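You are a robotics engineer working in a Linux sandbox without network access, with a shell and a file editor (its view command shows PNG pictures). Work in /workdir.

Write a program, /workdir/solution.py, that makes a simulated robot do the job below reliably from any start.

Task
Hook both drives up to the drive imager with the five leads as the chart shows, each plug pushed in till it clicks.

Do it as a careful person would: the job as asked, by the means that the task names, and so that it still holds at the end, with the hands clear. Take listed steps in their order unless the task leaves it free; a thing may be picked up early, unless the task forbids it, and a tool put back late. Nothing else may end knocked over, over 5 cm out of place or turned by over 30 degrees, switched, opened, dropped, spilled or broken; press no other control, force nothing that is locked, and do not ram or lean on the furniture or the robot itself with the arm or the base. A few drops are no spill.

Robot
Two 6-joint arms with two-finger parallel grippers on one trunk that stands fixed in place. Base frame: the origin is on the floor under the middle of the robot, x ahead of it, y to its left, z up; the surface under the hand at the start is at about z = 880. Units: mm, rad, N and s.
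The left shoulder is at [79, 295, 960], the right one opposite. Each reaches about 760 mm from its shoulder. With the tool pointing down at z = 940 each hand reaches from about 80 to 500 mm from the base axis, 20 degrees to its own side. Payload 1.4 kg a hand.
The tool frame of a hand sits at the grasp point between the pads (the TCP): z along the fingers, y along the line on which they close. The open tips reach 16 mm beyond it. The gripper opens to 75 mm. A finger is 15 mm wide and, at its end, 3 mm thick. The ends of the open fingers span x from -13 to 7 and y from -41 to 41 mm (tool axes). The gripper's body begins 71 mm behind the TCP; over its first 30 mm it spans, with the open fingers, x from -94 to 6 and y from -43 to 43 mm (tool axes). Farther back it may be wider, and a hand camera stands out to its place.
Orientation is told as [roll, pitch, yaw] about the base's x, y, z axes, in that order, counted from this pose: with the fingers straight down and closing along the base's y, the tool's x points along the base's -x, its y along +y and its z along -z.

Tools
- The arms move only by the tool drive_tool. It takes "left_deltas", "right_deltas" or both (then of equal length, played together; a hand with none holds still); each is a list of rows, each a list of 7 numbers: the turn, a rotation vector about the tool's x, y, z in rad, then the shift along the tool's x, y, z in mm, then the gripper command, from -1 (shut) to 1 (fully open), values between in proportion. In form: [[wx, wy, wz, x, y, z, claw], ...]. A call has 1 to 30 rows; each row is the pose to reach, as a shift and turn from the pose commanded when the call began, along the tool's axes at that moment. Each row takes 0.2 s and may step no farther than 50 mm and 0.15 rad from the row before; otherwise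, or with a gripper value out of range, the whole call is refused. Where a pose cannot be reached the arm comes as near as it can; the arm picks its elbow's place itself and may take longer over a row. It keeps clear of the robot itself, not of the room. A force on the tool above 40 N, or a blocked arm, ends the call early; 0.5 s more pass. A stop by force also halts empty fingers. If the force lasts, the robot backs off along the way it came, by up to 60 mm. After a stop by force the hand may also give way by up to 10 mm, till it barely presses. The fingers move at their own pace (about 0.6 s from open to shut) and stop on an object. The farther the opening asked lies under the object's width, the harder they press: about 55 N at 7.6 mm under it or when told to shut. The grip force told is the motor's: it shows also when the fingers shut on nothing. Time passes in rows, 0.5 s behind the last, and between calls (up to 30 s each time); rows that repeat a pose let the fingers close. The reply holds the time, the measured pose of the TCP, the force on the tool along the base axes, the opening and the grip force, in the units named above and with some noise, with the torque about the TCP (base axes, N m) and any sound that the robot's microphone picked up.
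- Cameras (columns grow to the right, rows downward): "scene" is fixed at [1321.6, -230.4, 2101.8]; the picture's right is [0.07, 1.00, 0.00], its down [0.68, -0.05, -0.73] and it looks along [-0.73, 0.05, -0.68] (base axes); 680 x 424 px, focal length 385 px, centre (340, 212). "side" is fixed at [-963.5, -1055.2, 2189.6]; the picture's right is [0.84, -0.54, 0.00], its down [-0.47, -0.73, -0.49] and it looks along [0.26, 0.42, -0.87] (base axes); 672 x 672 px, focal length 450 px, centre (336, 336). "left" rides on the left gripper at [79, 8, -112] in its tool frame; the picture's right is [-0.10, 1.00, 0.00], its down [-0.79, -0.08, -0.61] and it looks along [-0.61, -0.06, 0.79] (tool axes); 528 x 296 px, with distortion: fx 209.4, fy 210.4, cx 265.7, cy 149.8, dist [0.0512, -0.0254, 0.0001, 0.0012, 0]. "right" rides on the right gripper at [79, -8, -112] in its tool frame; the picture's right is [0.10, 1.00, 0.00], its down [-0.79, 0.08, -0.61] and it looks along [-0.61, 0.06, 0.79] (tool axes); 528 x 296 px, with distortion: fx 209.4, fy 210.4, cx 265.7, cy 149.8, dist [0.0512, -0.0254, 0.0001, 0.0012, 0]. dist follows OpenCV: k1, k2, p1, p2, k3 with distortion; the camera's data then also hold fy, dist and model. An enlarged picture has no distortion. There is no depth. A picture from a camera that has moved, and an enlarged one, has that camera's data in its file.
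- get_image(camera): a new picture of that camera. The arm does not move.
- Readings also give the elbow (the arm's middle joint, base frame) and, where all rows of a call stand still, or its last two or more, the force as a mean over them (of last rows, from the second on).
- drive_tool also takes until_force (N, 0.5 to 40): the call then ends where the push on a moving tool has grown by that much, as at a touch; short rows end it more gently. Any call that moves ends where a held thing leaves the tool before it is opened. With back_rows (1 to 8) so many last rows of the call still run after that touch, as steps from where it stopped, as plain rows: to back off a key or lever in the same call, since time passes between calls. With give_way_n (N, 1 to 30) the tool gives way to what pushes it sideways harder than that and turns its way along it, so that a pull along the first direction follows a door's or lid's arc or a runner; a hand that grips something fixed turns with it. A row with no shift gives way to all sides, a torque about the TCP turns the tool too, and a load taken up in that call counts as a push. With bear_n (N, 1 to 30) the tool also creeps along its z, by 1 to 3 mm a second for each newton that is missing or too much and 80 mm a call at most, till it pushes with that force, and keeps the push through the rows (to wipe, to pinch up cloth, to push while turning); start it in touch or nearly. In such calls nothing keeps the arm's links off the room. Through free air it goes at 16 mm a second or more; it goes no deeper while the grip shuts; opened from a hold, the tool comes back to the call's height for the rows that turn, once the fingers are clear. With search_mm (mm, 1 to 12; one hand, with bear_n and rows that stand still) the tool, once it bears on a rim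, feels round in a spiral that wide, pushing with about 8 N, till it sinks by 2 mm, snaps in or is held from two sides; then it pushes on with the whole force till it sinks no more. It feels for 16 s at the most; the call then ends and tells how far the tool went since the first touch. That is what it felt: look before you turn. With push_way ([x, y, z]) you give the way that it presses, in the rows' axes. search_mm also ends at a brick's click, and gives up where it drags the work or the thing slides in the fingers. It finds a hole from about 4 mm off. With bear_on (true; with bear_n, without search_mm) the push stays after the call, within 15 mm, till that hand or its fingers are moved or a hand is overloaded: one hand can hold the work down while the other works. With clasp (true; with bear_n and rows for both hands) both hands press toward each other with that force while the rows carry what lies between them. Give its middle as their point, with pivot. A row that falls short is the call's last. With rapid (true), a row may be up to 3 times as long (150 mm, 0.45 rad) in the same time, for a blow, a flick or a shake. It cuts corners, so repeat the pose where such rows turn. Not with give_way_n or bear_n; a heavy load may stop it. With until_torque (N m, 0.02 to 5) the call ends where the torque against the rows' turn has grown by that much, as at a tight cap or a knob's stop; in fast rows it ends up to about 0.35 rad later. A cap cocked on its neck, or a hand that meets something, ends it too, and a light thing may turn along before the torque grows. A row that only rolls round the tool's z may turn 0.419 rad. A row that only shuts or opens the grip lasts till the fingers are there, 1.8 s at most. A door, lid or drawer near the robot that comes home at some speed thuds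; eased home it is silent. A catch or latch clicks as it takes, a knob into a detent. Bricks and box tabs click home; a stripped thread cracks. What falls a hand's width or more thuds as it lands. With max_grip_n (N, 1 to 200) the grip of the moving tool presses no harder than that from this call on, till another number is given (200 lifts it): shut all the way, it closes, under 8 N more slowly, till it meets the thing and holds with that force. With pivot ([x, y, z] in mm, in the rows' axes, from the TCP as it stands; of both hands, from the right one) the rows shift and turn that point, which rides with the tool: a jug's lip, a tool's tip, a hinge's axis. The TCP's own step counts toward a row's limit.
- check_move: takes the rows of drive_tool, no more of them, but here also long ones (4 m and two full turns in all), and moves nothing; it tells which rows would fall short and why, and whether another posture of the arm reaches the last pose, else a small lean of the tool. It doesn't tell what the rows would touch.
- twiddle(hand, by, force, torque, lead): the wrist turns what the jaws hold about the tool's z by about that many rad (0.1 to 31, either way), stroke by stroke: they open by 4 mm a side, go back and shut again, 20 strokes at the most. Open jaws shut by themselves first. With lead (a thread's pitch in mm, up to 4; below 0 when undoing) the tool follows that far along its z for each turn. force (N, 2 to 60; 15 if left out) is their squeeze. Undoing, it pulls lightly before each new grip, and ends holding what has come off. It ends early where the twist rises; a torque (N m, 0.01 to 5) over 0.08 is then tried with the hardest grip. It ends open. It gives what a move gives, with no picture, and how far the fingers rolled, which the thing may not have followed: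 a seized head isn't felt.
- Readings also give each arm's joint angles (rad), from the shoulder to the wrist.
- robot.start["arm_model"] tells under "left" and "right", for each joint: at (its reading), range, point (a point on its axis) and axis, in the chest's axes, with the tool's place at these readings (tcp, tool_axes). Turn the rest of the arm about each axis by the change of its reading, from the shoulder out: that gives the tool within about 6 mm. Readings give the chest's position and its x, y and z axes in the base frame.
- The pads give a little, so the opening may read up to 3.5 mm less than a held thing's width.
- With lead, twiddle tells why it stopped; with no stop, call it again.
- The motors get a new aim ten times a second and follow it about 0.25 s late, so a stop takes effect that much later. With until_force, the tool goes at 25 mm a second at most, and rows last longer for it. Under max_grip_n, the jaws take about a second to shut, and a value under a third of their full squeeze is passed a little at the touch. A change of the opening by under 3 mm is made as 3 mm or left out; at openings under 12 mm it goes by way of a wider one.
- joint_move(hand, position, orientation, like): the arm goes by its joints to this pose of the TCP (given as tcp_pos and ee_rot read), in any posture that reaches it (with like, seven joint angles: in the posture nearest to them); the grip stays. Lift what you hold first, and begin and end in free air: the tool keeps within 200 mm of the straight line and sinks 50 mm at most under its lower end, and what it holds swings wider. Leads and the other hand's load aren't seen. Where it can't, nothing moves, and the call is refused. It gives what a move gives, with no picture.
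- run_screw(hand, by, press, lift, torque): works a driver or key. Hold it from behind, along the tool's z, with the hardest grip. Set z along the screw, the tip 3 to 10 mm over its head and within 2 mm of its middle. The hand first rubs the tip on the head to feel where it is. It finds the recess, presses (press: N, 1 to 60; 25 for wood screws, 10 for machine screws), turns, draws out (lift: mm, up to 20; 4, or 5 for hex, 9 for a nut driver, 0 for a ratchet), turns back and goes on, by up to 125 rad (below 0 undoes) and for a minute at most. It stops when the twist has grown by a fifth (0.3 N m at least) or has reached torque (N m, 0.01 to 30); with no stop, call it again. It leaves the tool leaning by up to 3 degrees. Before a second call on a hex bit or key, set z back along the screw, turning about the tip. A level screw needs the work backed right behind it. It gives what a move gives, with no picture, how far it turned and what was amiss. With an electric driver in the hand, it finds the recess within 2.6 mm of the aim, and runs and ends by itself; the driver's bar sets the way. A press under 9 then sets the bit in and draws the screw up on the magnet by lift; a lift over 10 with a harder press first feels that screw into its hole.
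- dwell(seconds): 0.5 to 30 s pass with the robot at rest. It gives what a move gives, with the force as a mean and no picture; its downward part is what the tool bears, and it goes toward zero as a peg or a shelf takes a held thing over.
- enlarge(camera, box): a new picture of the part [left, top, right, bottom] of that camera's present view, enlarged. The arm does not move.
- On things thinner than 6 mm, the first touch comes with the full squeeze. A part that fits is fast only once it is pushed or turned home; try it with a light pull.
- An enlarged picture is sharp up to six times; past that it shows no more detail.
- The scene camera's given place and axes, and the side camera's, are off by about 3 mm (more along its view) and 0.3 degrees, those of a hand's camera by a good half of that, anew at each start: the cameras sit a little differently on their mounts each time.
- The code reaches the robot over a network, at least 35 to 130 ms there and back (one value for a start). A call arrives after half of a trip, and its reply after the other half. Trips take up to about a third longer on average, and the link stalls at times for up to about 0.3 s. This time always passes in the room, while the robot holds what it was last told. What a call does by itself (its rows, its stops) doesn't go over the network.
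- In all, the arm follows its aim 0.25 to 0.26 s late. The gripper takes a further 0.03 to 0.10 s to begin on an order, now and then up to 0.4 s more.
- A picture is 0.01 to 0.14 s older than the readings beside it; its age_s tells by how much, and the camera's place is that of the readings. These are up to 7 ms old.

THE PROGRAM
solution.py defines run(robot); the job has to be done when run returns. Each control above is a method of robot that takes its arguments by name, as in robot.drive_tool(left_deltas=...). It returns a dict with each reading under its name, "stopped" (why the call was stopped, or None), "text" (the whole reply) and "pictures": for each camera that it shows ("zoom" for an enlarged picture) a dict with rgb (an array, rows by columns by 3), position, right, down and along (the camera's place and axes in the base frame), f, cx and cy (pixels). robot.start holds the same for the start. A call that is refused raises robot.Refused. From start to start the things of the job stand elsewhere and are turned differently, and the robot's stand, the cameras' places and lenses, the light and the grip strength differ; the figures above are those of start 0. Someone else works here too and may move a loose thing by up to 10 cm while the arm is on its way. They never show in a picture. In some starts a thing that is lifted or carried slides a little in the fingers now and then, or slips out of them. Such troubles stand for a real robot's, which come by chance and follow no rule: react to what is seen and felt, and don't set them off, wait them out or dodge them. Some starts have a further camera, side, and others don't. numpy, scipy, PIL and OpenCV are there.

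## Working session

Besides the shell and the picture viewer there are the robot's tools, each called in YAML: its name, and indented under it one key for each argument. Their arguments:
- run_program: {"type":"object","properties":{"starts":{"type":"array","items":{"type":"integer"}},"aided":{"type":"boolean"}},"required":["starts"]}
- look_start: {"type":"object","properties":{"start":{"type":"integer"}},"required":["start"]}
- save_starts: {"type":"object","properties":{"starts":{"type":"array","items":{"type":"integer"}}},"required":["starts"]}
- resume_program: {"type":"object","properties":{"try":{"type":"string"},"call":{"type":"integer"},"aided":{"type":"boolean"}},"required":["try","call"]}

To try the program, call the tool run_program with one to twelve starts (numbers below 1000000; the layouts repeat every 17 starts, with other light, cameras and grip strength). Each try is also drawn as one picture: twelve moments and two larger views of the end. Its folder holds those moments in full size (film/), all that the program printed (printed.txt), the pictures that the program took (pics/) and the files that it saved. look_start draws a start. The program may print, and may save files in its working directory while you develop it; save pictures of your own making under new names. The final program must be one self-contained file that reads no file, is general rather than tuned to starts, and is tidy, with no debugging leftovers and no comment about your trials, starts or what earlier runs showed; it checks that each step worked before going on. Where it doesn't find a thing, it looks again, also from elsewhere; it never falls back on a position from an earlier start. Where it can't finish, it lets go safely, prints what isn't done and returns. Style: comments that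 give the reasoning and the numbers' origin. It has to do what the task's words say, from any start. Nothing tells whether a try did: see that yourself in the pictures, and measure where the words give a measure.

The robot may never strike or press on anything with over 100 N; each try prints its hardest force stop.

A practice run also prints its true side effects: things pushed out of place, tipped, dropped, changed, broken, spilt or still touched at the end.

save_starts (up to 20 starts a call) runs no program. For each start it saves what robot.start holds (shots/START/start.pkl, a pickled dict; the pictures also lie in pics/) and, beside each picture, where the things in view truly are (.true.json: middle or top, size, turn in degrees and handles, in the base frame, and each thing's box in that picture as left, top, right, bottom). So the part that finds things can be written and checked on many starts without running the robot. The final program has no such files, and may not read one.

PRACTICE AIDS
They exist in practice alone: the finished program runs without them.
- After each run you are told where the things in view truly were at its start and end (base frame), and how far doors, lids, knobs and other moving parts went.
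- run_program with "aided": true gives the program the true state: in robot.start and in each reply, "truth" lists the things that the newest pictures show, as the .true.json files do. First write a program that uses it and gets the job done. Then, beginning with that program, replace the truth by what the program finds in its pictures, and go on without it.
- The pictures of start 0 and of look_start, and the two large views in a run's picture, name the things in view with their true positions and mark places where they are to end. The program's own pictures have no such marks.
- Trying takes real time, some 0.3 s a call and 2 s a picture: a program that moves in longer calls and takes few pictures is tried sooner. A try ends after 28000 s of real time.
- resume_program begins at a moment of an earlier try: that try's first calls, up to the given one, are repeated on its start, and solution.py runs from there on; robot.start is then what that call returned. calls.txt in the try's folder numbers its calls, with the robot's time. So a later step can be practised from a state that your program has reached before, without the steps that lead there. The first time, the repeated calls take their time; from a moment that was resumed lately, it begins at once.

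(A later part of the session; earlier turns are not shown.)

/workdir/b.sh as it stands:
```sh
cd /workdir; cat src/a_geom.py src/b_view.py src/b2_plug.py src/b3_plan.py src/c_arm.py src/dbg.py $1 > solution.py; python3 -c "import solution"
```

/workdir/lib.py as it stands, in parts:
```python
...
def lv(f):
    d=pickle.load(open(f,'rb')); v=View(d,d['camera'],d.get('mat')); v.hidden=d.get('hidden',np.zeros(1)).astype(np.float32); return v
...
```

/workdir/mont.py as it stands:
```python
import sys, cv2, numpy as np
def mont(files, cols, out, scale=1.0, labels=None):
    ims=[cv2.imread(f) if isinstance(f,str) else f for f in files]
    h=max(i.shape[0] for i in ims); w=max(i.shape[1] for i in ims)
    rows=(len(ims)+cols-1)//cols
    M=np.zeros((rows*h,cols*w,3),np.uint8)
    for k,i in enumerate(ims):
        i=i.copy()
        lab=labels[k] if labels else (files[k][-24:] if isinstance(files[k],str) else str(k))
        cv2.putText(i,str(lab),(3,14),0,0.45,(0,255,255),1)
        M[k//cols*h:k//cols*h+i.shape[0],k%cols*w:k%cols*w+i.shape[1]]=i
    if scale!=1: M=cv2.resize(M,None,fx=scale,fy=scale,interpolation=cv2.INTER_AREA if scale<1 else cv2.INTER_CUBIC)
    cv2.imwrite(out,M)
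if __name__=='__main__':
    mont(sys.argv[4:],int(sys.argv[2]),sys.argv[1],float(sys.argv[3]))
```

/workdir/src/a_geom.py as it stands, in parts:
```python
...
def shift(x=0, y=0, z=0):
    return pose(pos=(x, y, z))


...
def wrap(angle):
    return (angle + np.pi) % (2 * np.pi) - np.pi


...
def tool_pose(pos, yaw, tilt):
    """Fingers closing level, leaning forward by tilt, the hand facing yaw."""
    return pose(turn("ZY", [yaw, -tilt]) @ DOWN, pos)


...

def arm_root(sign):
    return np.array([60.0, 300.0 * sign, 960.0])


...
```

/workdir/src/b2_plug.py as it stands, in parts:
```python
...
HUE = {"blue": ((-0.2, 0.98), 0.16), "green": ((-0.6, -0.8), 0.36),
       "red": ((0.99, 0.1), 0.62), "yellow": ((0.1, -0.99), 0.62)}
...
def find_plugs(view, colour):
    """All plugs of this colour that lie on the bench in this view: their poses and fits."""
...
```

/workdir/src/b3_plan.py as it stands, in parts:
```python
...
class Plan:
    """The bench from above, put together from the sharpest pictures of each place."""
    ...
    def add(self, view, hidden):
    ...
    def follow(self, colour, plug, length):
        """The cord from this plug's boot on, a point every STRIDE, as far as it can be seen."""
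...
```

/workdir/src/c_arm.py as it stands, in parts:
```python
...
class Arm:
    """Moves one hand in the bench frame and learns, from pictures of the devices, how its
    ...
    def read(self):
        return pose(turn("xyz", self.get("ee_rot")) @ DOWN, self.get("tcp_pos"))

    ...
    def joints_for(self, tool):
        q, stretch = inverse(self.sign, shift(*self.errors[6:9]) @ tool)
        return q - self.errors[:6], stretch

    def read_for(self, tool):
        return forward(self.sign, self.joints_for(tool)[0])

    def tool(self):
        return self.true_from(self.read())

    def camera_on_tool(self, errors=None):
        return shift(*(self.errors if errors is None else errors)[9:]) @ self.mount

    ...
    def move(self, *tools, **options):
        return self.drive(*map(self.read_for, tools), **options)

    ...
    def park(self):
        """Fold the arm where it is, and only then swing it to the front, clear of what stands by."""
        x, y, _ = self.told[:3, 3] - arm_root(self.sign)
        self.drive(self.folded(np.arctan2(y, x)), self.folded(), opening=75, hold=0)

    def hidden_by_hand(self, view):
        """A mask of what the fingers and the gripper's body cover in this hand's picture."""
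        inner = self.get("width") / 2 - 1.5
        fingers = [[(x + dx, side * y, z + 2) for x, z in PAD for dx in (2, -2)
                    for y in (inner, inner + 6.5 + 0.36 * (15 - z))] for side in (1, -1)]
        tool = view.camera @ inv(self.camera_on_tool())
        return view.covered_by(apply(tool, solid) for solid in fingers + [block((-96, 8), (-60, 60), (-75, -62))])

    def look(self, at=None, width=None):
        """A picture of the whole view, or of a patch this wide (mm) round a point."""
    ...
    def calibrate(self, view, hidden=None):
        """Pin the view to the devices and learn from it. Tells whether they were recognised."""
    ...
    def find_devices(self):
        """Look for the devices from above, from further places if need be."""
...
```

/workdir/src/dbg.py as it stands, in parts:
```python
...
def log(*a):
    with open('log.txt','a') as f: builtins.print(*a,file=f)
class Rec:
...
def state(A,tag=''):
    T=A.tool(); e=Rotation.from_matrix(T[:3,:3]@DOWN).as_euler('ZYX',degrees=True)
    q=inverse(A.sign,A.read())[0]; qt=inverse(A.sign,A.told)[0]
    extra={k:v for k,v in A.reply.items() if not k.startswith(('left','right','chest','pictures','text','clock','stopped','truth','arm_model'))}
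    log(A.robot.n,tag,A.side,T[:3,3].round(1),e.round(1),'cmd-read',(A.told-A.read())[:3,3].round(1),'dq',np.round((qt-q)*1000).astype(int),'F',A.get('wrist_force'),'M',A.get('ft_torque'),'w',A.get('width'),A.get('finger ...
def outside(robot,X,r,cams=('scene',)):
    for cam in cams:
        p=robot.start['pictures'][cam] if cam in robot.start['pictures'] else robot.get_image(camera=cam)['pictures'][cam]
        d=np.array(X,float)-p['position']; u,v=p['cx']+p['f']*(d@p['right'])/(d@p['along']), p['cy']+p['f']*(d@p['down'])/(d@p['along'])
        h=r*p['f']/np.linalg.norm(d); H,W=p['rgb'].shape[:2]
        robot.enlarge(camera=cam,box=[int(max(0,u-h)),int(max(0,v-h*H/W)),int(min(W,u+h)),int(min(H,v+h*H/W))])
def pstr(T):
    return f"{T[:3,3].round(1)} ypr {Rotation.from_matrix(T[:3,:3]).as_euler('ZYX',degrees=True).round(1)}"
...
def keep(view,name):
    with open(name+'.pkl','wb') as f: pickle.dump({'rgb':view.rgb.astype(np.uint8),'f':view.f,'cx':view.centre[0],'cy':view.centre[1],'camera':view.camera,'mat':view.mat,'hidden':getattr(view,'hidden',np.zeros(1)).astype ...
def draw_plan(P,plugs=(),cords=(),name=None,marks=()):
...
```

run_program:
  starts: [1,3,5,7,11,13,15,16]

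```text
start 1: the program ran to its end; ended at 34 s after 22 calls; force stops 0; side effects: none; picture: runs/014_start1/film.png
truly, at the start (base frame, mm): red data lead middle [283.0, -25.0, 743.0]; red data plug middle [379.0, -31.0, 745.0], turned -110.0 degrees; red data plug middle [359.0, -84.0, 745.0], turned -110.0 degrees; yellow power lead middle [358.0, 404.0, 743.0]; yellow power plug middle [449.0, 370.0, 745.0], turned -127.0 degrees; yellow power plug middle [415.0, 325.0, 745.0], turned -127.0 degrees; green serial lead middle [287.0, 68.0, 743.0]; green serial plug middle [379.0, 98.0, 745.0], turned -88.0 degrees; green serial plug middle [380.0, 42.0, 745.0], turned -88.0 degrees; yellow power lead middle [463.0, -304.0, 743.0]; yellow power plug middle [556.0, -278.0, 745.0], turned -91.0 degrees; yellow power plug middle [555.0, -334.0, 745.0], turned -91.0 degrees; blue data lead middle [286.0, 173.0, 743.0]; blue data plug middle [379.0, 197.0, 745.0], turned -92.0 degrees; blue data plug middle [377.0, 141.0, 745.0], turned -92.0 degrees
truly, at the end (base frame, mm): red data lead middle [283.0, -25.0, 743.0]; red data plug middle [379.0, -31.0, 745.0], turned -110.0 degrees; red data plug middle [359.0, -84.0, 745.0], turned -110.0 degrees; yellow power lead middle [358.0, 404.0, 743.0]; yellow power plug middle [449.0, 370.0, 745.0], turned -127.0 degrees; yellow power plug middle [415.0, 325.0, 745.0], turned -127.0 degrees; green serial lead middle [287.0, 68.0, 743.0]; green serial plug middle [379.0, 98.0, 745.0], turned -88.0 degrees; green serial plug middle [380.0, 42.0, 745.0], turned -88.0 degrees; yellow power lead middle [463.0, -304.0, 743.0]; yellow power plug middle [556.0, -278.0, 745.0], turned -91.0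 degrees; yellow power plug middle [555.0, -334.0, 745.0], turned -91.0 degrees; blue data lead middle [286.0, 173.0, 743.0]; blue data plug middle [379.0, 197.0, 745.0], turned -92.0 degrees; blue data plug middle [377.0, 141.0, 745.0], turned -92.0 degrees

start 3: the program ran to its end; ended at 32 s after 22 calls; force stops 0; side effects: none; picture: runs/014_start3/film.png
truly, at the start (base frame, mm): red data lead middle [364.0, -42.0, 743.0]; red data plug middle [460.0, -49.0, 745.0], turned -111.0 degrees; red data plug middle [439.0, -102.0, 745.0], turned -111.0 degrees; yellow power lead middle [639.0, 427.0, 743.0]; yellow power plug middle [735.0, 420.0, 745.0], turned -110.0 degrees; yellow power plug middle [716.0, 368.0, 745.0], turned -110.0 degrees; green serial lead middle [358.0, 73.0, 744.0]; green serial plug middle [455.0, 75.0, 746.0], turned -106.0 degrees; green serial plug middle [438.0, 21.0, 745.0], turned -105.0 degrees; yellow power lead middle [676.0, -359.0, 742.0]; yellow power plug middle [736.0, -283.0, 745.0], turned -55.0 degrees; yellow power plug middle [768.0, -329.0, 745.0], turned -55.0 degrees; blue data lead middle [388.0, 104.0, 743.0]; blue data plug middle [447.0, 178.0, 745.0], turned -60.0 degrees; blue data plug middle [484.0, 132.0, 745.0], turned -57.0 degrees
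truly, at the end (base frame, mm): red data lead middle [364.0, -42.0, 743.0]; red data plug middle [460.0, -49.0, 745.0], turned -111.0 degrees; red data plug middle [439.0, -102.0, 745.0], turned -111.0 degrees; yellow power lead middle [639.0, 427.0, 743.0]; yellow power plug middle [735.0, 420.0, 745.0], turned -110.0 degrees; yellow power plug middle [716.0, 368.0, 745.0], turned -110.0 degrees; green serial lead middle [358.0, 73.0, 744.0]; green serial plug middle [455.0, 75.0, 746.0], turned -106.0 degrees; green serial plug middle [438.0, 21.0, 745.0], turned -105.0 degrees; yellow power lead middle [676.0, -359.0, 742.0]; yellow power plug middle [736.0, -283.0, 745.0], turned -55.0 degrees; yellow power plug middle [768.0, -329.0, 745.0], turned -55.0 degrees; blue data lead middle [388.0, 104.0, 743.0]; blue data plug middle [447.0, 178.0, 745.0], turned -60.0 degrees; blue data plug middle [484.0, 132.0, 745.0], turned -57.0 degrees

start 5: the program ran to its end; ended at 34 s after 22 calls; force stops 0; side effects: none; picture: runs/014_start5/film.png
truly, at the start (base frame, mm): red data lead middle [304.0, -79.0, 743.0]; red data plug middle [400.0, -95.0, 745.0], turned -115.0 degrees; red data plug middle [375.0, -141.0, 745.0], turned -115.0 degrees; yellow power lead middle [401.0, 318.0, 743.0]; yellow power plug middle [475.0, 380.0, 745.0], turned -67.0 degrees; yellow power plug middle [497.0, 329.0, 745.0], turned -67.0 degrees; green serial lead middle [312.0, -8.0, 768.0]; green serial plug middle [392.0, 18.0, 746.0], turned -42.0 degrees; green serial plug middle [404.0, -30.0, 749.0], turned -15.0 degrees; yellow power lead middle [630.0, -330.0, 743.0]; yellow power plug middle [674.0, -238.0, 745.0], turned -70.0 degrees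; yellow power plug middle [693.0, -291.0, 745.0], turned -70.0 degrees; blue data lead middle [336.0, 96.0, 743.0]; blue data plug middle [432.0, 105.0, 745.0], turned -101.0 degrees; blue data plug middle [421.0, 50.0, 745.0], turned -101.0 degrees; plug-in power module middle [320.0, 523.0, 763.0], turned -90.0 degrees
truly, at the end (base frame, mm): red data lead middle [304.0, -79.0, 743.0]; red data plug middle [400.0, -95.0, 745.0], turned -115.0 degrees; red data plug middle [375.0, -141.0, 745.0], turned -115.0 degrees; yellow power lead middle [401.0, 318.0, 743.0]; yellow power plug middle [475.0, 380.0, 745.0], turned -67.0 degrees; yellow power plug middle [497.0, 329.0, 745.0], turned -67.0 degrees; green serial lead middle [312.0, -8.0, 768.0]; green serial plug middle [392.0, 18.0, 746.0], turned -42.0 degrees; green serial plug middle [404.0, -30.0, 749.0], turned -15.0 degrees; yellow power lead middle [630.0, -330.0, 743.0]; yellow power plug middle [674.0, -238.0, 745.0], turned -70.0 degrees; yellow power plug middle [693.0, -291.0, 745.0], turned -70.0 degrees; blue data lead middle [336.0, 96.0, 743.0]; blue data plug middle [432.0, 105.0, 745.0], turned -101.0 degrees; blue data plug middle [421.0, 50.0, 745.0], turned -101.0 degrees; plug-in power module middle [320.0, 523.0, 763.0], turned -90.0 degrees

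start 7: the program ran to its end; ended at 33 s after 22 calls; force stops 0; side effects: none; picture: runs/014_start7/film.png
truly, at the start (base frame, mm): red data lead middle [341.0, -49.0, 743.0]; red data plug middle [436.0, -64.0, 745.0], turned -116.0 degrees; red data plug middle [411.0, -115.0, 745.0], turned -116.0 degrees; yellow power lead middle [478.0, 474.0, 743.0]; yellow power plug middle [570.0, 445.0, 745.0], turned -124.0 degrees; yellow power plug middle [539.0, 399.0, 745.0], turned -124.0 degrees; green serial lead middle [316.0, 59.0, 743.0]; green serial plug middle [411.0, 41.0, 745.0], turned -118.0 degrees; green serial plug middle [385.0, -9.0, 745.0], turned -118.0 degrees; yellow power lead middle [598.0, -301.0, 743.0]; yellow power plug middle [694.0, -275.0, 745.0], turned -99.0 degrees; yellow power plug middle [685.0, -330.0, 745.0], turned -99.0 degrees; blue data lead middle [341.0, 158.0, 743.0]; blue data plug middle [437.0, 146.0, 745.0], turned -114.0 degrees; blue data plug middle [414.0, 94.0, 745.0], turned -114.0 degrees
truly, at the end (base frame, mm): red data lead middle [341.0, -49.0, 743.0]; red data plug middle [436.0, -64.0, 745.0], turned -116.0 degrees; red data plug middle [411.0, -115.0, 745.0], turned -116.0 degrees; yellow power lead middle [478.0, 474.0, 743.0]; yellow power plug middle [570.0, 445.0, 745.0], turned -124.0 degrees; yellow power plug middle [539.0, 399.0, 745.0], turned -124.0 degrees; green serial lead middle [316.0, 59.0, 743.0]; green serial plug middle [411.0, 41.0, 745.0], turned -118.0 degrees; green serial plug middle [385.0, -9.0, 745.0], turned -118.0 degrees; yellow power lead middle [598.0, -301.0, 743.0]; yellow power plug middle [694.0, -275.0, 745.0], turned -99.0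 degrees; yellow power plug middle [685.0, -330.0, 745.0], turned -99.0 degrees; blue data lead middle [341.0, 158.0, 743.0]; blue data plug middle [437.0, 146.0, 745.0], turned -114.0 degrees; blue data plug middle [414.0, 94.0, 745.0], turned -114.0 degrees

start 11: the program ran to its end; ended at 34 s after 22 calls; force stops 0; side effects: none; picture: runs/014_start11/film.png
truly, at the start (base frame, mm): red data lead middle [347.0, -117.0, 743.0]; red data plug middle [426.0, -62.0, 745.0], turned -73.0 degrees; red data plug middle [443.0, -116.0, 745.0], turned -73.0 degrees; yellow power lead middle [453.0, 338.0, 743.0]; yellow power plug middle [525.0, 402.0, 745.0], turned -65.0 degrees; yellow power plug middle [548.0, 351.0, 745.0], turned -65.0 degrees; green serial lead middle [324.0, 62.0, 743.0]; green serial plug middle [416.0, 34.0, 745.0], turned -124.0 degrees; green serial plug middle [385.0, -12.0, 745.0], turned -123.0 degrees; yellow power lead middle [488.0, -351.0, 743.0]; yellow power plug middle [569.0, -298.0, 745.0], turned -73.0 degrees; yellow power plug middle [585.0, -351.0, 745.0], turned -73.0 degrees; blue data lead middle [293.0, 80.0, 744.0]; blue data plug middle [358.0, 151.0, 745.0], turned -58.0 degrees; blue data plug middle [387.0, 104.0, 746.0], turned -60.0 degrees; plug-in power module middle [320.0, 573.0, 763.0], turned -90.0 degrees
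truly, at the end (base frame, mm): red data lead middle [347.0, -117.0, 743.0]; red data plug middle [426.0, -62.0, 745.0], turned -73.0 degrees; red data plug middle [443.0, -116.0, 745.0], turned -73.0 degrees; yellow power lead middle [453.0, 338.0, 743.0]; yellow power plug middle [525.0, 402.0, 745.0], turned -65.0 degrees; yellow power plug middle [548.0, 351.0, 745.0], turned -65.0 degrees; green serial lead middle [324.0, 62.0, 743.0]; green serial plug middle [416.0, 34.0, 745.0], turned -124.0 degrees; green serial plug middle [385.0, -12.0, 745.0], turned -123.0 degrees; yellow power lead middle [488.0, -351.0, 743.0]; yellow power plug middle [569.0, -298.0, 745.0], turned -73.0 degrees; yellow power plug middle [585.0, -351.0, 745.0], turned -73.0 degrees; blue data lead middle [293.0, 80.0, 744.0]; blue data plug middle [358.0, 151.0, 745.0], turned -58.0 degrees; blue data plug middle [387.0, 104.0, 746.0], turned -60.0 degrees

start 13: the program ran to its end; ended at 34 s after 22 calls; force stops 0; side effects: none; picture: runs/014_start13/film.png
truly, at the start (base frame, mm): red data lead middle [316.0, -176.0, 743.0]; red data plug middle [409.0, -153.0, 745.0], turned -93.0 degrees; red data plug middle [406.0, -209.0, 745.0], turned -93.0 degrees; yellow power lead middle [631.0, 270.0, 743.0]; yellow power plug middle [713.0, 238.0, 745.0], turned -113.0 degrees; yellow power plug middle [691.0, 187.0, 745.0], turned -113.0 degrees; green serial lead middle [297.0, -45.0, 743.0]; green serial plug middle [393.0, -33.0, 745.0], turned -99.0 degrees; green serial plug middle [383.0, -88.0, 745.0], turned -100.0 degrees; yellow power lead middle [411.0, -402.0, 743.0]; yellow power plug middle [496.0, -357.0, 745.0], turned -79.0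 degrees; yellow power plug middle [507.0, -412.0, 745.0], turned -79.0 degrees; blue data lead middle [338.0, 34.0, 743.0]; blue data plug middle [431.0, 60.0, 745.0], turned -90.0 degrees; blue data plug middle [430.0, 4.0, 745.0], turned -91.0 degrees; plug-in power module middle [320.0, 523.0, 763.0], turned -90.0 degrees
truly, at the end (base frame, mm): red data lead middle [316.0, -176.0, 743.0]; red data plug middle [409.0, -153.0, 745.0], turned -93.0 degrees; red data plug middle [406.0, -209.0, 745.0], turned -93.0 degrees; yellow power lead middle [631.0, 270.0, 743.0]; yellow power plug middle [713.0, 238.0, 745.0], turned -113.0 degrees; yellow power plug middle [691.0, 187.0, 745.0], turned -113.0 degrees; green serial lead middle [297.0, -45.0, 743.0]; green serial plug middle [393.0, -33.0, 745.0], turned -99.0 degrees; green serial plug middle [383.0, -88.0, 745.0], turned -100.0 degrees; yellow power lead middle [411.0, -402.0, 743.0]; yellow power plug middle [496.0, -357.0, 745.0], turned -79.0 degrees; yellow power plug middle [507.0, -412.0, 745.0], turned -79.0 degrees; blue data lead middle [338.0, 34.0, 743.0]; blue data plug middle [431.0, 60.0, 745.0], turned -90.0 degrees; blue data plug middle [430.0, 4.0, 745.0], turned -91.0 degrees; plug-in power module middle [320.0, 523.0, 763.0], turned -90.0 degrees

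start 15: the program ran to its end; ended at 33 s after 22 calls; force stops 0; side effects: none; picture: runs/014_start15/film.png
truly, at the start (base frame, mm): red data lead middle [289.0, 91.0, 744.0]; red data plug middle [384.0, 114.0, 746.0], turned -93.0 degrees; red data plug middle [378.0, 58.0, 745.0], turned -92.0 degrees; yellow power lead middle [615.0, 457.0, 743.0]; yellow power plug middle [708.0, 482.0, 745.0], turned -92.0 degrees; yellow power plug middle [707.0, 426.0, 745.0], turned -92.0 degrees; green serial lead middle [355.0, 107.0, 743.0]; green serial plug middle [440.0, 151.0, 745.0], turned -79.0 degrees; green serial plug middle [451.0, 96.0, 745.0], turned -79.0 degrees; yellow power lead middle [438.0, -264.0, 743.0]; yellow power plug middle [527.0, -226.0, 745.0], turned -83.0 degrees; yellow power plug middle [533.0, -281.0, 745.0], turned -83.0 degrees; blue data lead middle [391.0, 277.0, 743.0]; blue data plug middle [477.0, 321.0, 745.0], turned -79.0 degrees; blue data plug middle [487.0, 266.0, 745.0], turned -79.0 degrees
truly, at the end (base frame, mm): red data lead middle [289.0, 91.0, 744.0]; red data plug middle [384.0, 114.0, 746.0], turned -93.0 degrees; red data plug middle [378.0, 58.0, 745.0], turned -92.0 degrees; yellow power lead middle [615.0, 457.0, 743.0]; yellow power plug middle [708.0, 482.0, 745.0], turned -92.0 degrees; yellow power plug middle [707.0, 426.0, 745.0], turned -92.0 degrees; green serial lead middle [355.0, 107.0, 743.0]; green serial plug middle [440.0, 151.0, 745.0], turned -79.0 degrees; green serial plug middle [451.0, 96.0, 745.0], turned -79.0 degrees; yellow power lead middle [438.0, -264.0, 743.0]; yellow power plug middle [527.0, -226.0, 745.0], turned -83.0 degrees; yellow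 power plug middle [533.0, -281.0, 745.0], turned -83.0 degrees; blue data lead middle [391.0, 277.0, 743.0]; blue data plug middle [477.0, 321.0, 745.0], turned -79.0 degrees; blue data plug middle [487.0, 266.0, 745.0], turned -79.0 degrees

start 16: the program ran to its end; ended at 34 s after 22 calls; force stops 0; side effects: none; picture: runs/014_start16/film.png
truly, at the start (base frame, mm): red data lead middle [252.0, -16.0, 743.0]; red data plug middle [346.0, 6.0, 745.0], turned -94.0 degrees; red data plug middle [343.0, -50.0, 745.0], turned -94.0 degrees; yellow power lead middle [352.0, 465.0, 743.0]; yellow power plug middle [449.0, 471.0, 745.0], turned -104.0 degrees; yellow power plug middle [436.0, 416.0, 745.0], turned -103.0 degrees; green serial lead middle [339.0, 67.0, 743.0]; green serial plug middle [435.0, 94.0, 745.0], turned -95.0 degrees; green serial plug middle [431.0, 38.0, 745.0], turned -95.0 degrees; yellow power lead middle [392.0, -338.0, 743.0]; yellow power plug middle [457.0, -267.0, 745.0], turned -59.0 degrees; yellow power plug middle [486.0, -314.0, 745.0], turned -59.0 degrees; blue data lead middle [236.0, 94.0, 742.0]; blue data plug middle [327.0, 122.0, 745.0], turned -90.0 degrees; blue data plug middle [329.0, 66.0, 746.0], turned -91.0 degrees
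truly, at the end (base frame, mm): red data lead middle [252.0, -16.0, 743.0]; red data plug middle [346.0, 6.0, 745.0], turned -94.0 degrees; red data plug middle [343.0, -50.0, 745.0], turned -94.0 degrees; yellow power lead middle [352.0, 465.0, 743.0]; yellow power plug middle [449.0, 471.0, 745.0], turned -104.0 degrees; yellow power plug middle [436.0, 416.0, 745.0], turned -103.0 degrees; green serial lead middle [339.0, 67.0, 743.0]; green serial plug middle [435.0, 94.0, 745.0], turned -95.0 degrees; green serial plug middle [431.0, 38.0, 745.0], turned -95.0 degrees; yellow power lead middle [392.0, -338.0, 743.0]; yellow power plug middle [457.0, -267.0, 745.0], turned -59.0 degrees; yellow power plug middle [486.0, -314.0, 745.0], turned -59.0 degrees; blue data lead middle [236.0, 94.0, 742.0]; blue data plug middle [327.0, 122.0, 745.0], turned -90.0 degrees; blue data plug middle [329.0, 66.0, 746.0], turned -91.0 degrees
```

```bash
cd /workdir && grep -h -e cal -e labels runs/014_start*/log.txt | awk '{printf "%s | ", $0; if (NR%5==0) print ""}' | sed 's/  */ /g' | cut -c1-260; cat > t3.py <<'E'
exec(open('lib.py').read())
import time
ims=[]
for s in (1,3,5,7,11,13,15,16):
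    P=Plan(); t=time.time()
    for n in ('left1','right1','left2','right2'):
        v=lv(f'runs/014_start{s}/{n}.pkl'); P.add(v,v.hidden)
    t1=time.time()
    plugs=[]
    for c in HUE:
        for v in P.views:
            for T,sh in find_plugs(v,c):
                if -440<T[1,3]<515 and -260<T[0,3]<280 and all(np.linalg.norm((T-o)[:3,3])>15 for cc,o,_ in plugs if cc==c): plugs.append((c,T,sh))
    t2=time.time()
    cords=[P.follow(c,T,150) for c,T,_ in plugs]
    print(s,len(plugs),t1-t,t2-t1,time.time()-t2)
    ims.append(draw_plan(P,plugs,cords))
mont(ims,2,'v/a.png',labels=(1,3,5,7,11,13,15,16))
E
python3 t3.py
```

```text
labels left 486.0 64.0 0.025000000000000466 0.35969130891304496 | cal left 0.84 [ 0.18 -0.13 1.62] [-1.8 2.8 -1.4] | cal left 0.82 [0.92 0.33 0.87] [-0.1 1.3 1.9] | cal left 0.82 [-0.43 -0.49 -0.4 ] [-3. 1.9 1. ] | cal left 0.77 [-0.07 -0.25 -0.28] [-3.9 0.4 -
labels right 494.0 80.0 -0.09999999999999964 0.43189481473671026 | cal right 0.96 [ 0.97 -2.63 1.29] [24.2 -2.3 -3.9] | cal right 0.97 [ 0.44 -1.06 -2.12] [ 0.7 5.8 12.7] | cal right 0.95 [-0.19 0.83 0.95] [5.9 0.8 1.5] | cal right 0.94 [-0.03 0.18 0.29] [-0.1
labels left 470.0 24.0 -0.024999999999999578 0.36049992226075445 | cal left 0.95 [-1.54 -1.61 -0.94] [ 12.3 -10.3 -12.3] | cal left 0.94 [ 0.21 -0.49 -0.09] [ 2.3 -2.4 -0.2] | cal left 0.96 [-0.43 0.19 0.03] [0. 2.1 0.8] | cal left 0.9 [-0.11 -0.3 -0.39] [-2. 
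labels right 478.0 12.0 -0.09999999999999964 0.46245061106446883 | cal right 0.97 [-3.4 -2.06 -0.22] [ 14.2 -22.5 -15. ] | cal right 0.98 [ 0.44 -1.05 -1.94] [-1.1 1.8 6.1] | cal right 0.98 [-0.5 1.34 1.35] [8.7 1.4 1.8] | cal right 0.95 [-0.06 0.45 0.21] [ 3.
labels left 474.0 -52.0 4.440892098500626e-16 0.4843605475213053 | cal left 0.98 [ 1.49 3.2 -0.91] [-22. 3.3 -2.2] | cal left 0.98 [ 0.31 -0.22 0.31] [ 2.6 -1.2 0.2] | cal left 0.97 [-0.25 0.11 -0.07] [-0.9 0.6 1.7] | cal left 0.96 [-0.11 -0.22 -0.36] [-2. 0. 
labels right 490.0 -28.0 -0.12499999999999967 0.40795008286020096 | cal right 0.95 [-0.36 -2.35 -0.07] [18.1 -7.3 -3.9] | cal right 0.86 [ 0.29 -1.35 -2.49] [0.1 1.2 5.8] | cal right 0.9 [-0.58 1.71 1.6 ] [ 8.6 -1. 1.1] | cal right 0.89 [-0.03 0.48 0.83] [ 4.6
labels left 510.0 104.0 -0.024999999999999578 0.3177433185829158 | cal left 0.9 [-3.03 1.62 0.51] [-13.5 -19.6 -10.8] | cal left 0.82 [ 0.55 -0.54 -0.3 ] [-1.5 3.1 0. ] | cal left 0.81 [-0.25 0.41 0.4 ] [1.7 2.3 1.7] | cal left 0.76 [0.05 0.06 0.08] [ 0.5 -0.9
labels right 534.0 128.0 -0.0499999999999996 0.3067100187661678 | cal right 0.96 [ 0.41 -3.11 1.43] [25.8 -5.6 -5.7] | cal right 0.96 [ 0.4 -0.52 -1.46] [-2.8 2.4 8.1] | cal right 0.93 [-0.24 0.02 0.41] [1.5 1.1 0.6] | cal right 0.93 [0.01 0.47 0.46] [ 0.9 0.3
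labels left 486.0 56.0 4.440892098500626e-16 0.434107490510371 | cal left 0.97 [1.07 0.61 1.11] [-9.1 7.7 -2. ] | cal left 0.94 [ 0.47 -0.03 0.23] [ 0.6 -1. 0.9] | cal left 0.94 [-0.46 -0.24 -0. ] [-1.2 2.4 0.9] | cal left 0.9 [ 0.08 -0.28 -0.3 ] [-3.7 0.5 -3.
labels right 498.0 72.0 -0.07499999999999962 0.39960071299512745 | cal right 0.93 [ 1.61 -1.77 1.03] [14.8 2.7 -2.6] | cal right 0.93 [ 0.61 -0.76 -1.85] [-2.6 2.6 11.8] | cal right 0.95 [-0.15 0.54 0.74] [5. 1.8 1.3] | cal right 0.88 [-0.02 0.58 0.31] [ 2.5 -
labels left 534.0 64.0 4.440892098500626e-16 0.30839531269749365 | cal left 0.96 [ 1.46 -0.78 0.09] [4.2 6.9 3.3] | cal left 0.88 [-0.04 -0.01 0.29] [ 0.9 -0. 1.5] | cal left 0.93 [-0.05 -0.21 -0.06] [-1.3 0.6 0.9] | cal left 0.87 [-0.1 -0.4 -0.38] [-2.4 0.5 -
labels right 526.0 60.0 4.440892098500626e-16 0.39097088861377927 | cal right 0.97 [-0.53 0.89 -0.71] [-8.5 -2.9 -3.7] | cal right 0.97 [ 0.32 0.08 -0.78] [-3. -2. 1.4] | cal right 0.98 [-0.1 -0.26 0.22] [1.3 1.3 1.9] | cal right 0.98 [-0.17 0.69 0.48] [ 1.7 1
labels left 498.0 -44.0 0.025000000000000466 0.35669039277966647 | cal left 0.94 [1.19 0.2 1.89] [-7.4 12.4 5.3] | cal left 0.91 [0.63 0.52 1.43] [2.7 1.3 7.4] | cal left 0.96 [-0.26 -0.03 -0.42] [-2. 1. 2.1] | cal left 0.88 [-0.12 -0.57 -0.61] [-3.5 -0.1 -3. 
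labels right 490.0 -44.0 -0.024999999999999578 0.4364047417338952 | cal right 0.98 [1.79 1.28 0.89] [-12.8 7.4 -0.4] | cal right 0.98 [ 0.39 -0.05 -0.89] [-2.1 -1.3 1.9] | cal right 0.96 [-0.39 0.15 0.5 ] [2.5 1.1 1.6] | cal right 0.94 [-0.14 0.46 0.58] [ 4.2 
labels left 474.0 20.0 4.440892098500626e-16 0.36719112188234204 | cal left 0.92 [-2.17 -0.64 1.56] [ 4.2 -10.4 -6.1] | cal left 0.89 [ 0.55 -0.06 0.5 ] [2.3 0.9 1. ] | cal left 0.91 [-0.26 -0.03 -0.27] [-1.7 1.9 1.8] | cal left 0.85 [-0.06 -0.23 -0.33] [-2.7 
labels right 494.0 20.0 -0.024999999999999578 0.4784443306562025 | cal right 0.97 [ 1.63 -1.01 -0.11] [ 5.8 11.1 0.9] | cal right 0.99 [ 0.38 -0.29 -0.78] [-1.9 -1.1 2.6] | cal right 0.97 [-0.45 0.11 0.38] [2.1 1.8 0.9] | cal right 0.95 [-0.02 0.52 0.43] [ 2.9
1 9 0.2796518802642822 4.290946006774902 0.6365926265716553
3 6 0.23174309730529785 6.052003383636475 0.3801283836364746
5 7 0.2550048828125 4.541010141372681 0.49036073684692383
7 6 0.22504854202270508 4.407176494598389 0.41681551933288574
11 9 0.2451643943786621 4.6776580810546875 0.6505088806152344
13 7 0.2247941493988037 4.987829685211182 0.5130016803741455
15 8 0.23246550559997559 3.565504550933838 0.45085716247558594
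16 10 0.2076737880706787 4.16292929649353 0.49349474906921387
```

View /workdir/v/a.png

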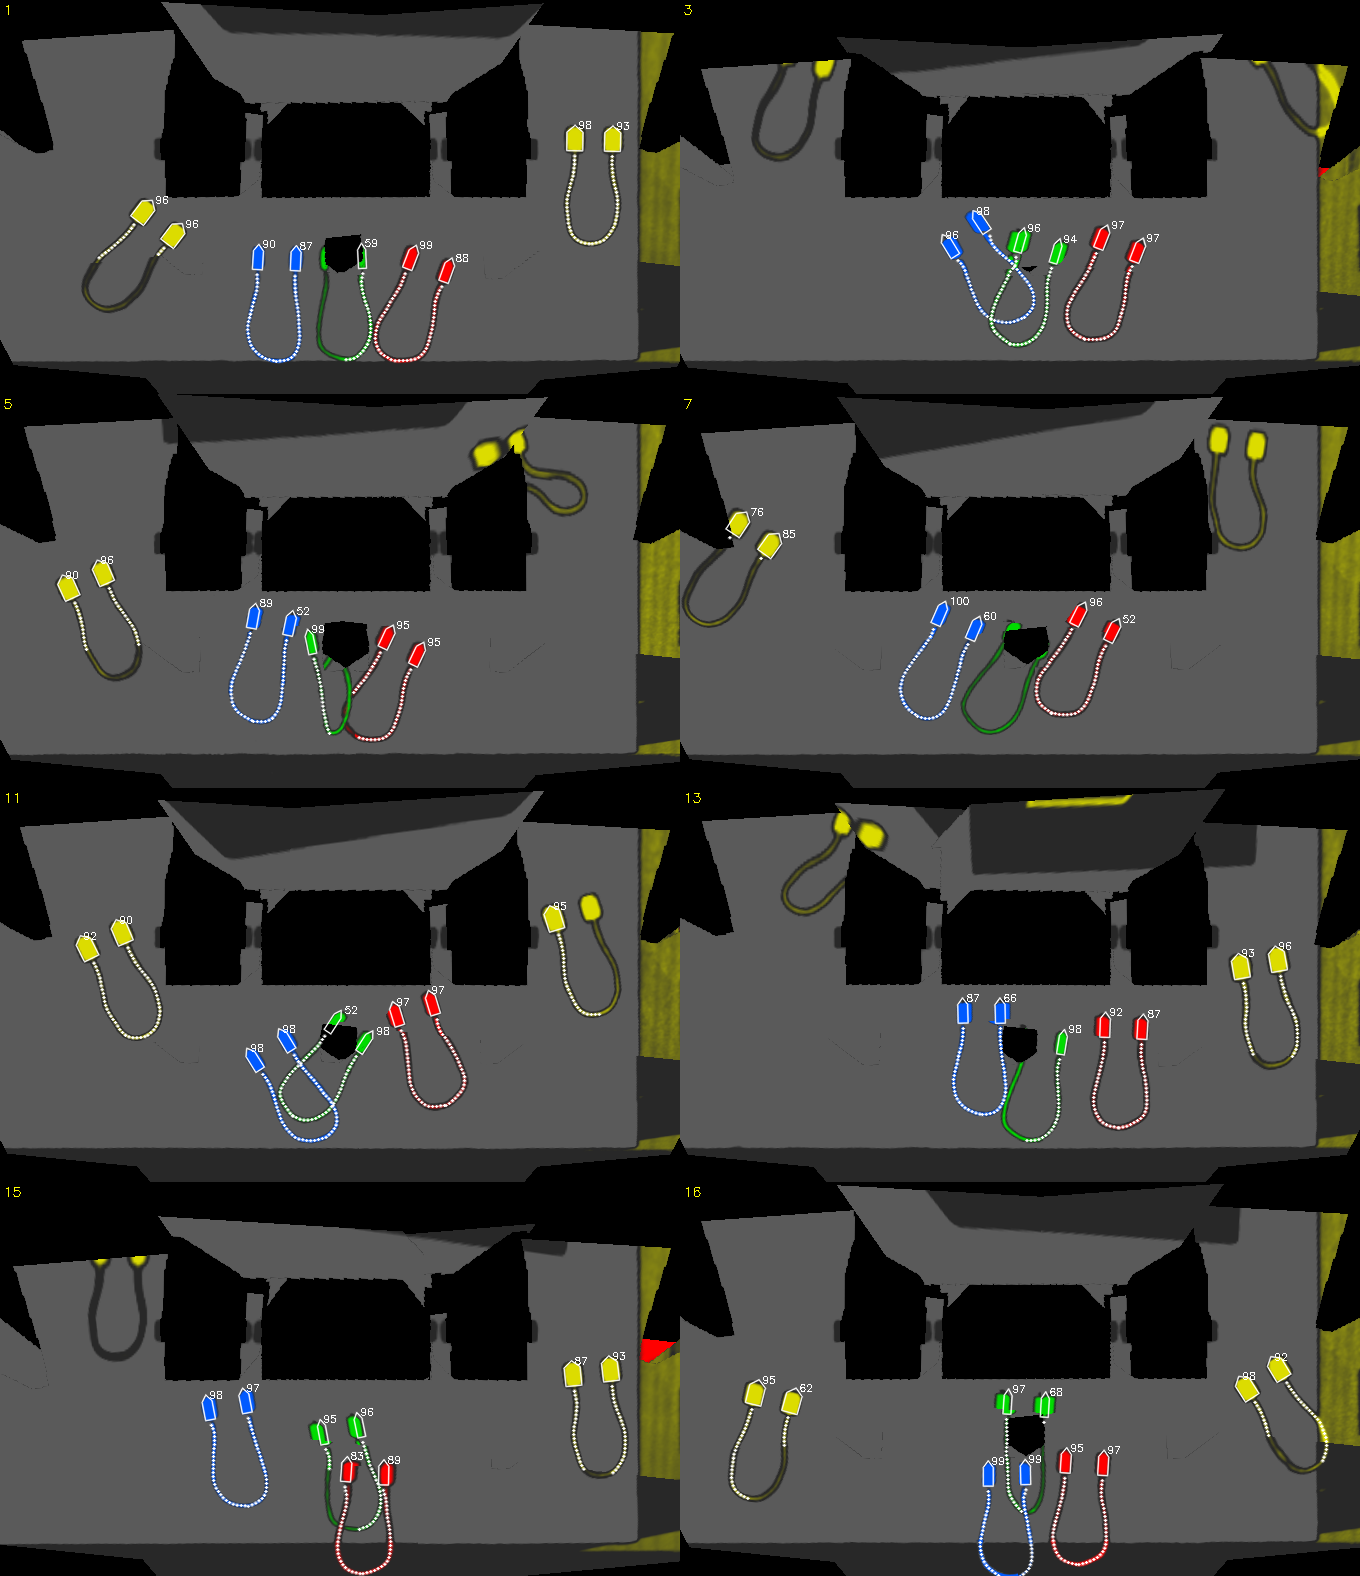

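```bash
cd /workdir && cat > x3.py <<'E'
def survey(A,y,name):
    G=tool_pose((-190,y,250),0,-0.15)
    A.move(G,opening=0); P=Plan()
    v=A.look(); A.calibrate(v); v.hidden=A.hidden_by_hand(v); P.add(v,v.hidden); keep(v,name)
    return P
def run(robot):
    robot=Rec(robot)
    arms=[Arm(robot,'left'),Arm(robot,'right')]
    for A in arms: A.park()
    for A,colour,y in ((arms[0],'blue',130),(arms[1],'red',-130),(arms[0],'yellow',330)):
        if A.mat is None: A.find_devices()
        s=A.sign
        for rep in range(2):
            P=survey(A,y,f'{colour}{rep}')
            plugs=[(colour,T,sh) for T,sh in find_plugs(P.views[0],colour) if abs(T[1,3]-y)<200 and T[0,3]<60]
            for _,T,sh in plugs: log(colour,pstr(T),sh)
            if len(plugs)<2: break
            cords=[P.follow(colour,T,156) for _,T,_ in plugs]
            draw_plan(P,plugs,cords,f'plan_{colour}{rep}.png')
            c=max(cords,key=len); p=c[-2]; d=c[-1]-c[-3]; th=np.arctan2(d[1],d[0])
            if np.sin(th)*s>0: th+=np.pi
            th=wrap(th)
            G=tool_pose((*p,15),th,0); log('grasp',p,th,A.joints_for(G))
            A.move(shift(z=60)@G,shift(z=30)@G,opening=24); state(A,'hover')
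            v=A.look((*p,2),120); keep(v,f'hover_{colour}{rep}')
            Q=Plan(); Q.add(v,A.hidden_by_hand(v))
            across=np.arange(-15,15.1,0.5); n=np.array([-np.sin(th),np.cos(th)])
            w=sum(Q.read(Q.maps[colour],p+across[:,None]*n+k*np.array([np.cos(th),np.sin(th)])) for k in (-4,0,4)); off=(w*across).sum()/max(w.sum(),1e-6); log('off',off,w.max())
            err=(G-A.tool())[:2,3]
            G[:2,3]+=off*n+err
            A.move(shift(z=-3)@G,speed=0.3); state(A,'down')
            A.move(shift(z=-3)@G,opening=0,hold=3); state(A,'shut')
            A.look()
            top=tool_pose((-60,p[1],260),-s*np.pi/2,0)
            A.move(shift(z=40)@G,top,speed=0.5,hold=3); state(A,'up'); A.look()
            outside(robot,(top[0,3]+500,top[1,3],740+130),300,('scene',))
            def at(x,z): return tool_pose((x,y,z),-s*np.pi/2,0)
            A.move(at(-30,215),at(-30,192),speed=0.5,hold=3); state(A,'over')
            outside(robot,(400,y,740+100),250,('scene',))
            A.move(at(-55,180),at(-100,145),speed=0.5); outside(robot,(400,y,740+100),250,('scene',))
            A.move(at(-180,70),at(-220,22),speed=0.5); state(A,'laid');outside(robot,(400,y,740+100),250,('scene',))
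            A.move(at(-220,22),opening=30,hold=2); A.move(at(-220,100))
        P=survey(A,y,f'{colour}2')
        for T,sh in find_plugs(P.views[0],colour): log('end',colour,pstr(T),sh)
        A.park()
E
sh b.sh x3.py
```

```text
(no output)
```

run_program:
  starts: [0,8]

```text
start 0: the program ran to its end; ended at 36 s after 23 calls; force stops 0; side effects: none; picture: runs/015_start0/film.png
truly, at the start (base frame, mm): red data lead middle [343.0, -98.0, 743.0]; red data plug middle [401.0, -21.0, 745.0], turned -54.0 degrees; red data plug middle [434.0, -66.0, 745.0], turned -54.0 degrees; yellow power lead middle [353.0, 335.0, 743.0]; yellow power plug middle [445.0, 365.0, 745.0], turned -89.0 degrees; yellow power plug middle [446.0, 309.0, 745.0], turned -89.0 degrees; green serial lead middle [287.0, 84.0, 743.0]; green serial plug middle [383.0, 95.0, 745.0], turned -100.0 degrees; green serial plug middle [373.0, 40.0, 745.0], turned -100.0 degrees; yellow power lead middle [618.0, -260.0, 743.0]; yellow power plug middle [686.0, -191.0, 745.0], turned -61.0 degrees; yellow power plug middle [713.0, -240.0, 745.0], turned -61.0 degrees; blue data lead middle [309.0, 179.0, 743.0]; blue data plug middle [401.0, 209.0, 745.0], turned -89.0 degrees; blue data plug middle [402.0, 153.0, 745.0], turned -89.0 degrees; laser printer cord middle [584.0, -566.0, 937.0]
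truly, at the end (base frame, mm): red data lead middle [343.0, -98.0, 743.0]; red data plug middle [401.0, -21.0, 745.0], turned -54.0 degrees; red data plug middle [434.0, -66.0, 745.0], turned -54.0 degrees; yellow power lead middle [353.0, 335.0, 743.0]; yellow power plug middle [445.0, 365.0, 745.0], turned -89.0 degrees; yellow power plug middle [446.0, 309.0, 745.0], turned -89.0 degrees; green serial lead middle [287.0, 84.0, 743.0]; green serial plug middle [383.0, 95.0, 745.0], turned -100.0 degrees; green serial plug middle [373.0, 40.0, 745.0], turned -100.0 degrees; yellow power lead middle [618.0, -260.0, 743.0]; yellow power plug middle [686.0, -191.0, 745.0], turned -61.0 degrees; yellow power plug middle [713.0, -240.0, 745.0], turned -61.0 degrees; blue data lead middle [309.0, 179.0, 743.0]; blue data plug middle [401.0, 209.0, 745.0], turned -89.0 degrees; blue data plug middle [402.0, 153.0, 745.0], turned -89.0 degrees

start 8: the program ran to its end; ended at 38 s after 23 calls; force stops 0; side effects: none; picture: runs/015_start8/film.png
truly, at the start (base frame, mm): red data lead middle [285.0, -96.0, 743.0]; red data plug middle [380.0, -84.0, 745.0], turned -100.0 degrees; red data plug middle [371.0, -139.0, 745.0], turned -100.0 degrees; yellow power lead middle [393.0, 377.0, 743.0]; yellow power plug middle [465.0, 442.0, 745.0], turned -65.0 degrees; yellow power plug middle [489.0, 391.0, 745.0], turned -65.0 degrees; green serial lead middle [309.0, 32.0, 743.0]; green serial plug middle [403.0, 49.0, 745.0], turned -96.0 degrees; green serial plug middle [397.0, -6.0, 745.0], turned -96.0 degrees; yellow power lead middle [495.0, -385.0, 743.0]; yellow power plug middle [565.0, -318.0, 745.0], turned -63.0 degrees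; yellow power plug middle [590.0, -367.0, 745.0], turned -63.0 degrees; blue data lead middle [297.0, 144.0, 743.0]; blue data plug middle [392.0, 158.0, 745.0], turned -99.0 degrees; blue data plug middle [384.0, 103.0, 745.0], turned -99.0 degrees; laser printer cord middle [584.0, -616.0, 937.0]
truly, at the end (base frame, mm): red data lead middle [285.0, -96.0, 743.0]; red data plug middle [380.0, -84.0, 745.0], turned -100.0 degrees; red data plug middle [371.0, -139.0, 745.0], turned -100.0 degrees; yellow power lead middle [393.0, 377.0, 743.0]; yellow power plug middle [465.0, 442.0, 745.0], turned -65.0 degrees; yellow power plug middle [489.0, 391.0, 745.0], turned -65.0 degrees; green serial lead middle [309.0, 32.0, 743.0]; green serial plug middle [403.0, 49.0, 745.0], turned -96.0 degrees; green serial plug middle [397.0, -6.0, 745.0], turned -96.0 degrees; yellow power lead middle [495.0, -385.0, 743.0]; yellow power plug middle [565.0, -318.0, 745.0], turned -63.0 degrees; yellow power plug middle [590.0, -367.0, 745.0], turned -63.0 degrees; blue data lead middle [297.0, 144.0, 743.0]; blue data plug middle [392.0, 158.0, 745.0], turned -99.0 degrees; blue data plug middle [384.0, 103.0, 745.0], turned -99.0 degrees; plug-in power module middle [320.0, 573.0, 763.0], turned -90.0 degrees
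```

```bash
cd /workdir && cat runs/015_start0/log.txt; python3 mont.py v/a.png 2 1.3 $(ls runs/015_start0/pics/*zoom.png | sed -n '3p;7p')
```

```text
labels left 490.0 56.0 0.025000000000000466 0.392855156893674
  cal left 0.94 [1.25 0.64 0.71] [-8.7  7.5  1.5]
  cal left 0.91 [ 0.2  -0.16 -0.19] [-3.7  1.8  1.3]
  cal left 0.91 [ 0.05 -0.15  0.14] [-0.9  0.1  0.2]
labels right 458.0 56.0 0.025000000000000466 0.42007537910071074
  cal right 0.97 [-1.88  0.56  1.28] [ -7.8 -16.7 -13.2]
  cal right 0.97 [ 0.01 -0.28 -0.18] [-1.9 -0.8 -1.1]
  cal right 0.96 [-0.03 -0.01  0.03] [-0.1 -0.7  0.2]
  cal left 0.88 [ 0.02 -0.9  -0.61] [-0.5  1.  -1.5]
  cal left 0.89 [-0.12 -0.35 -0.25] [ 0.2  0.4 -0.1]
```

View /workdir/v/a.png

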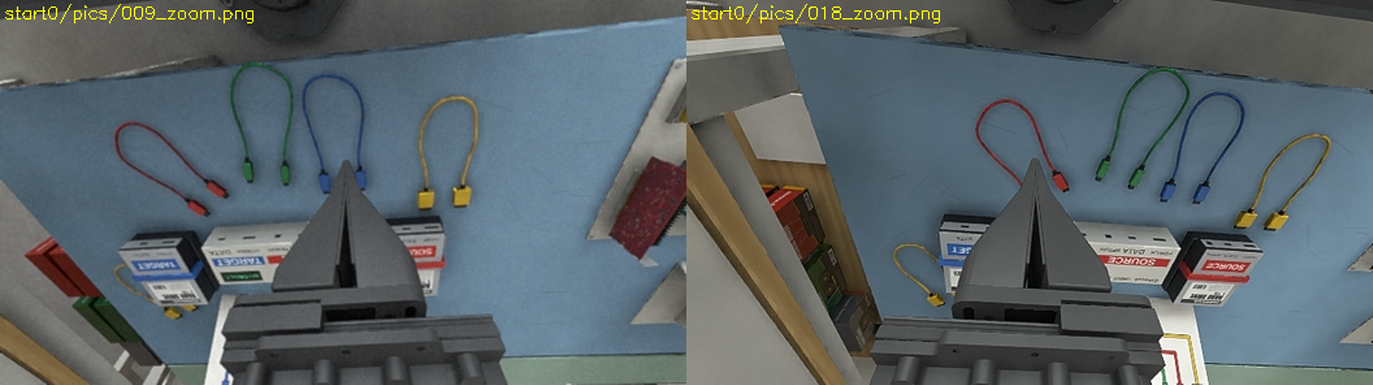

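```bash
cd /workdir && python3 - <<'E'
s=open('src/c_arm.py').read()
s=s.replace('''    def read_for(self''','''    def slack(self, tool):
        """How far inside the arm's reach a pose lies (rad; a radian counts as 250 mm of stretch)."""
        q, stretch = self.joints_for(tool)
        return min((q - JOINT_LOW).min(), (JOINT_HIGH - q).min(), (MOST_STRETCH - stretch) / 250)

    def read_for(self''')
open('src/c_arm.py','w').write(s)
s=open('src/a_geom.py').read()
s=s.replace('''

def arm_root''','''# The joints' ranges, less 0.08 rad for the readings' errors; the straight arm is 516 mm long.
JOINT_LOW = np.array([-1.3, -1.46, 0.12, -1.46, 0.12, -1.98])
JOINT_HIGH = np.array([1.45, 1.98, 2.97, 1.46, 3.03, 1.98])
MOST_STRETCH = 505.0


def arm_root''',1)
open('src/a_geom.py','w').write(s)
s=open('x3.py').read()
old=s[:s.index('def run')]
new='''def survey(A,y,name,x=-130):
    for t in (-0.05,0.1,0.25,0.4):
        G=tool_pose((0,y,340),0,t); cam=G@A.camera_on_tool()
        G[0,3]=x-cam[0,3]-cam[2,3]*np.tan(0.3+t)
        if A.slack(G)>0: break
    A.move(G,opening=75); P=Plan()
    v=A.look(); A.calibrate(v); v=A.look((x,y,0),560); v.hidden=A.hidden_by_hand(v); P.add(v,v.hidden); keep(v,name)
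    return P
'''
open('x3.py','w').write(s.replace(old,new))
E
sh b.sh x3.py
```

```text
(no output)
```

run_program:
  starts: [0]

```text
start 0: the program ran to its end; ended at 197 s after 134 calls; force stops 0; side effects: none; picture: runs/016_start0/film.png
truly, at the start (base frame, mm): red data lead middle [343.0, -98.0, 743.0]; red data plug middle [401.0, -21.0, 745.0], turned -54.0 degrees; red data plug middle [434.0, -66.0, 745.0], turned -54.0 degrees; yellow power lead middle [353.0, 335.0, 743.0]; yellow power plug middle [445.0, 365.0, 745.0], turned -89.0 degrees; yellow power plug middle [446.0, 309.0, 745.0], turned -89.0 degrees; green serial lead middle [287.0, 84.0, 743.0]; green serial plug middle [383.0, 95.0, 745.0], turned -100.0 degrees; green serial plug middle [373.0, 40.0, 745.0], turned -100.0 degrees; yellow power lead middle [618.0, -260.0, 743.0]; yellow power plug middle [686.0, -191.0, 745.0], turned -61.0 degrees; yellow power plug middle [713.0, -240.0, 745.0], turned -61.0 degrees; blue data lead middle [309.0, 179.0, 743.0]; blue data plug middle [401.0, 209.0, 745.0], turned -89.0 degrees; blue data plug middle [402.0, 153.0, 745.0], turned -89.0 degrees; laser printer cord middle [584.0, -566.0, 937.0]
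truly, at the end (base frame, mm): red data lead middle [319.0, -98.0, 744.0]; red data plug middle [401.0, -21.0, 745.0], turned -54.0 degrees; red data plug middle [404.0, -98.0, 745.0], turned -65.0 degrees; yellow power lead middle [344.0, 327.0, 743.0]; yellow power plug middle [427.0, 366.0, 745.0], turned -84.0 degrees; yellow power plug middle [446.0, 309.0, 745.0], turned -89.0 degrees; green serial lead middle [287.0, 84.0, 743.0]; green serial plug middle [383.0, 95.0, 745.0], turned -100.0 degrees; green serial plug middle [373.0, 40.0, 745.0], turned -100.0 degrees; yellow power lead middle [618.0, -260.0, 743.0]; yellow power plug middle [686.0, -191.0, 745.0], turned -61.0 degrees; yellow power plug middle [713.0, -240.0, 745.0], turned -61.0 degrees; blue data lead middle [306.0, 177.0, 743.0]; blue data plug middle [394.0, 209.0, 745.0], turned -88.0 degrees; blue data plug middle [402.0, 153.0, 745.0], turned -89.0 degrees; laser printer plug middle [630.0, -483.0, 1000.0], turned 0.0 degrees
```

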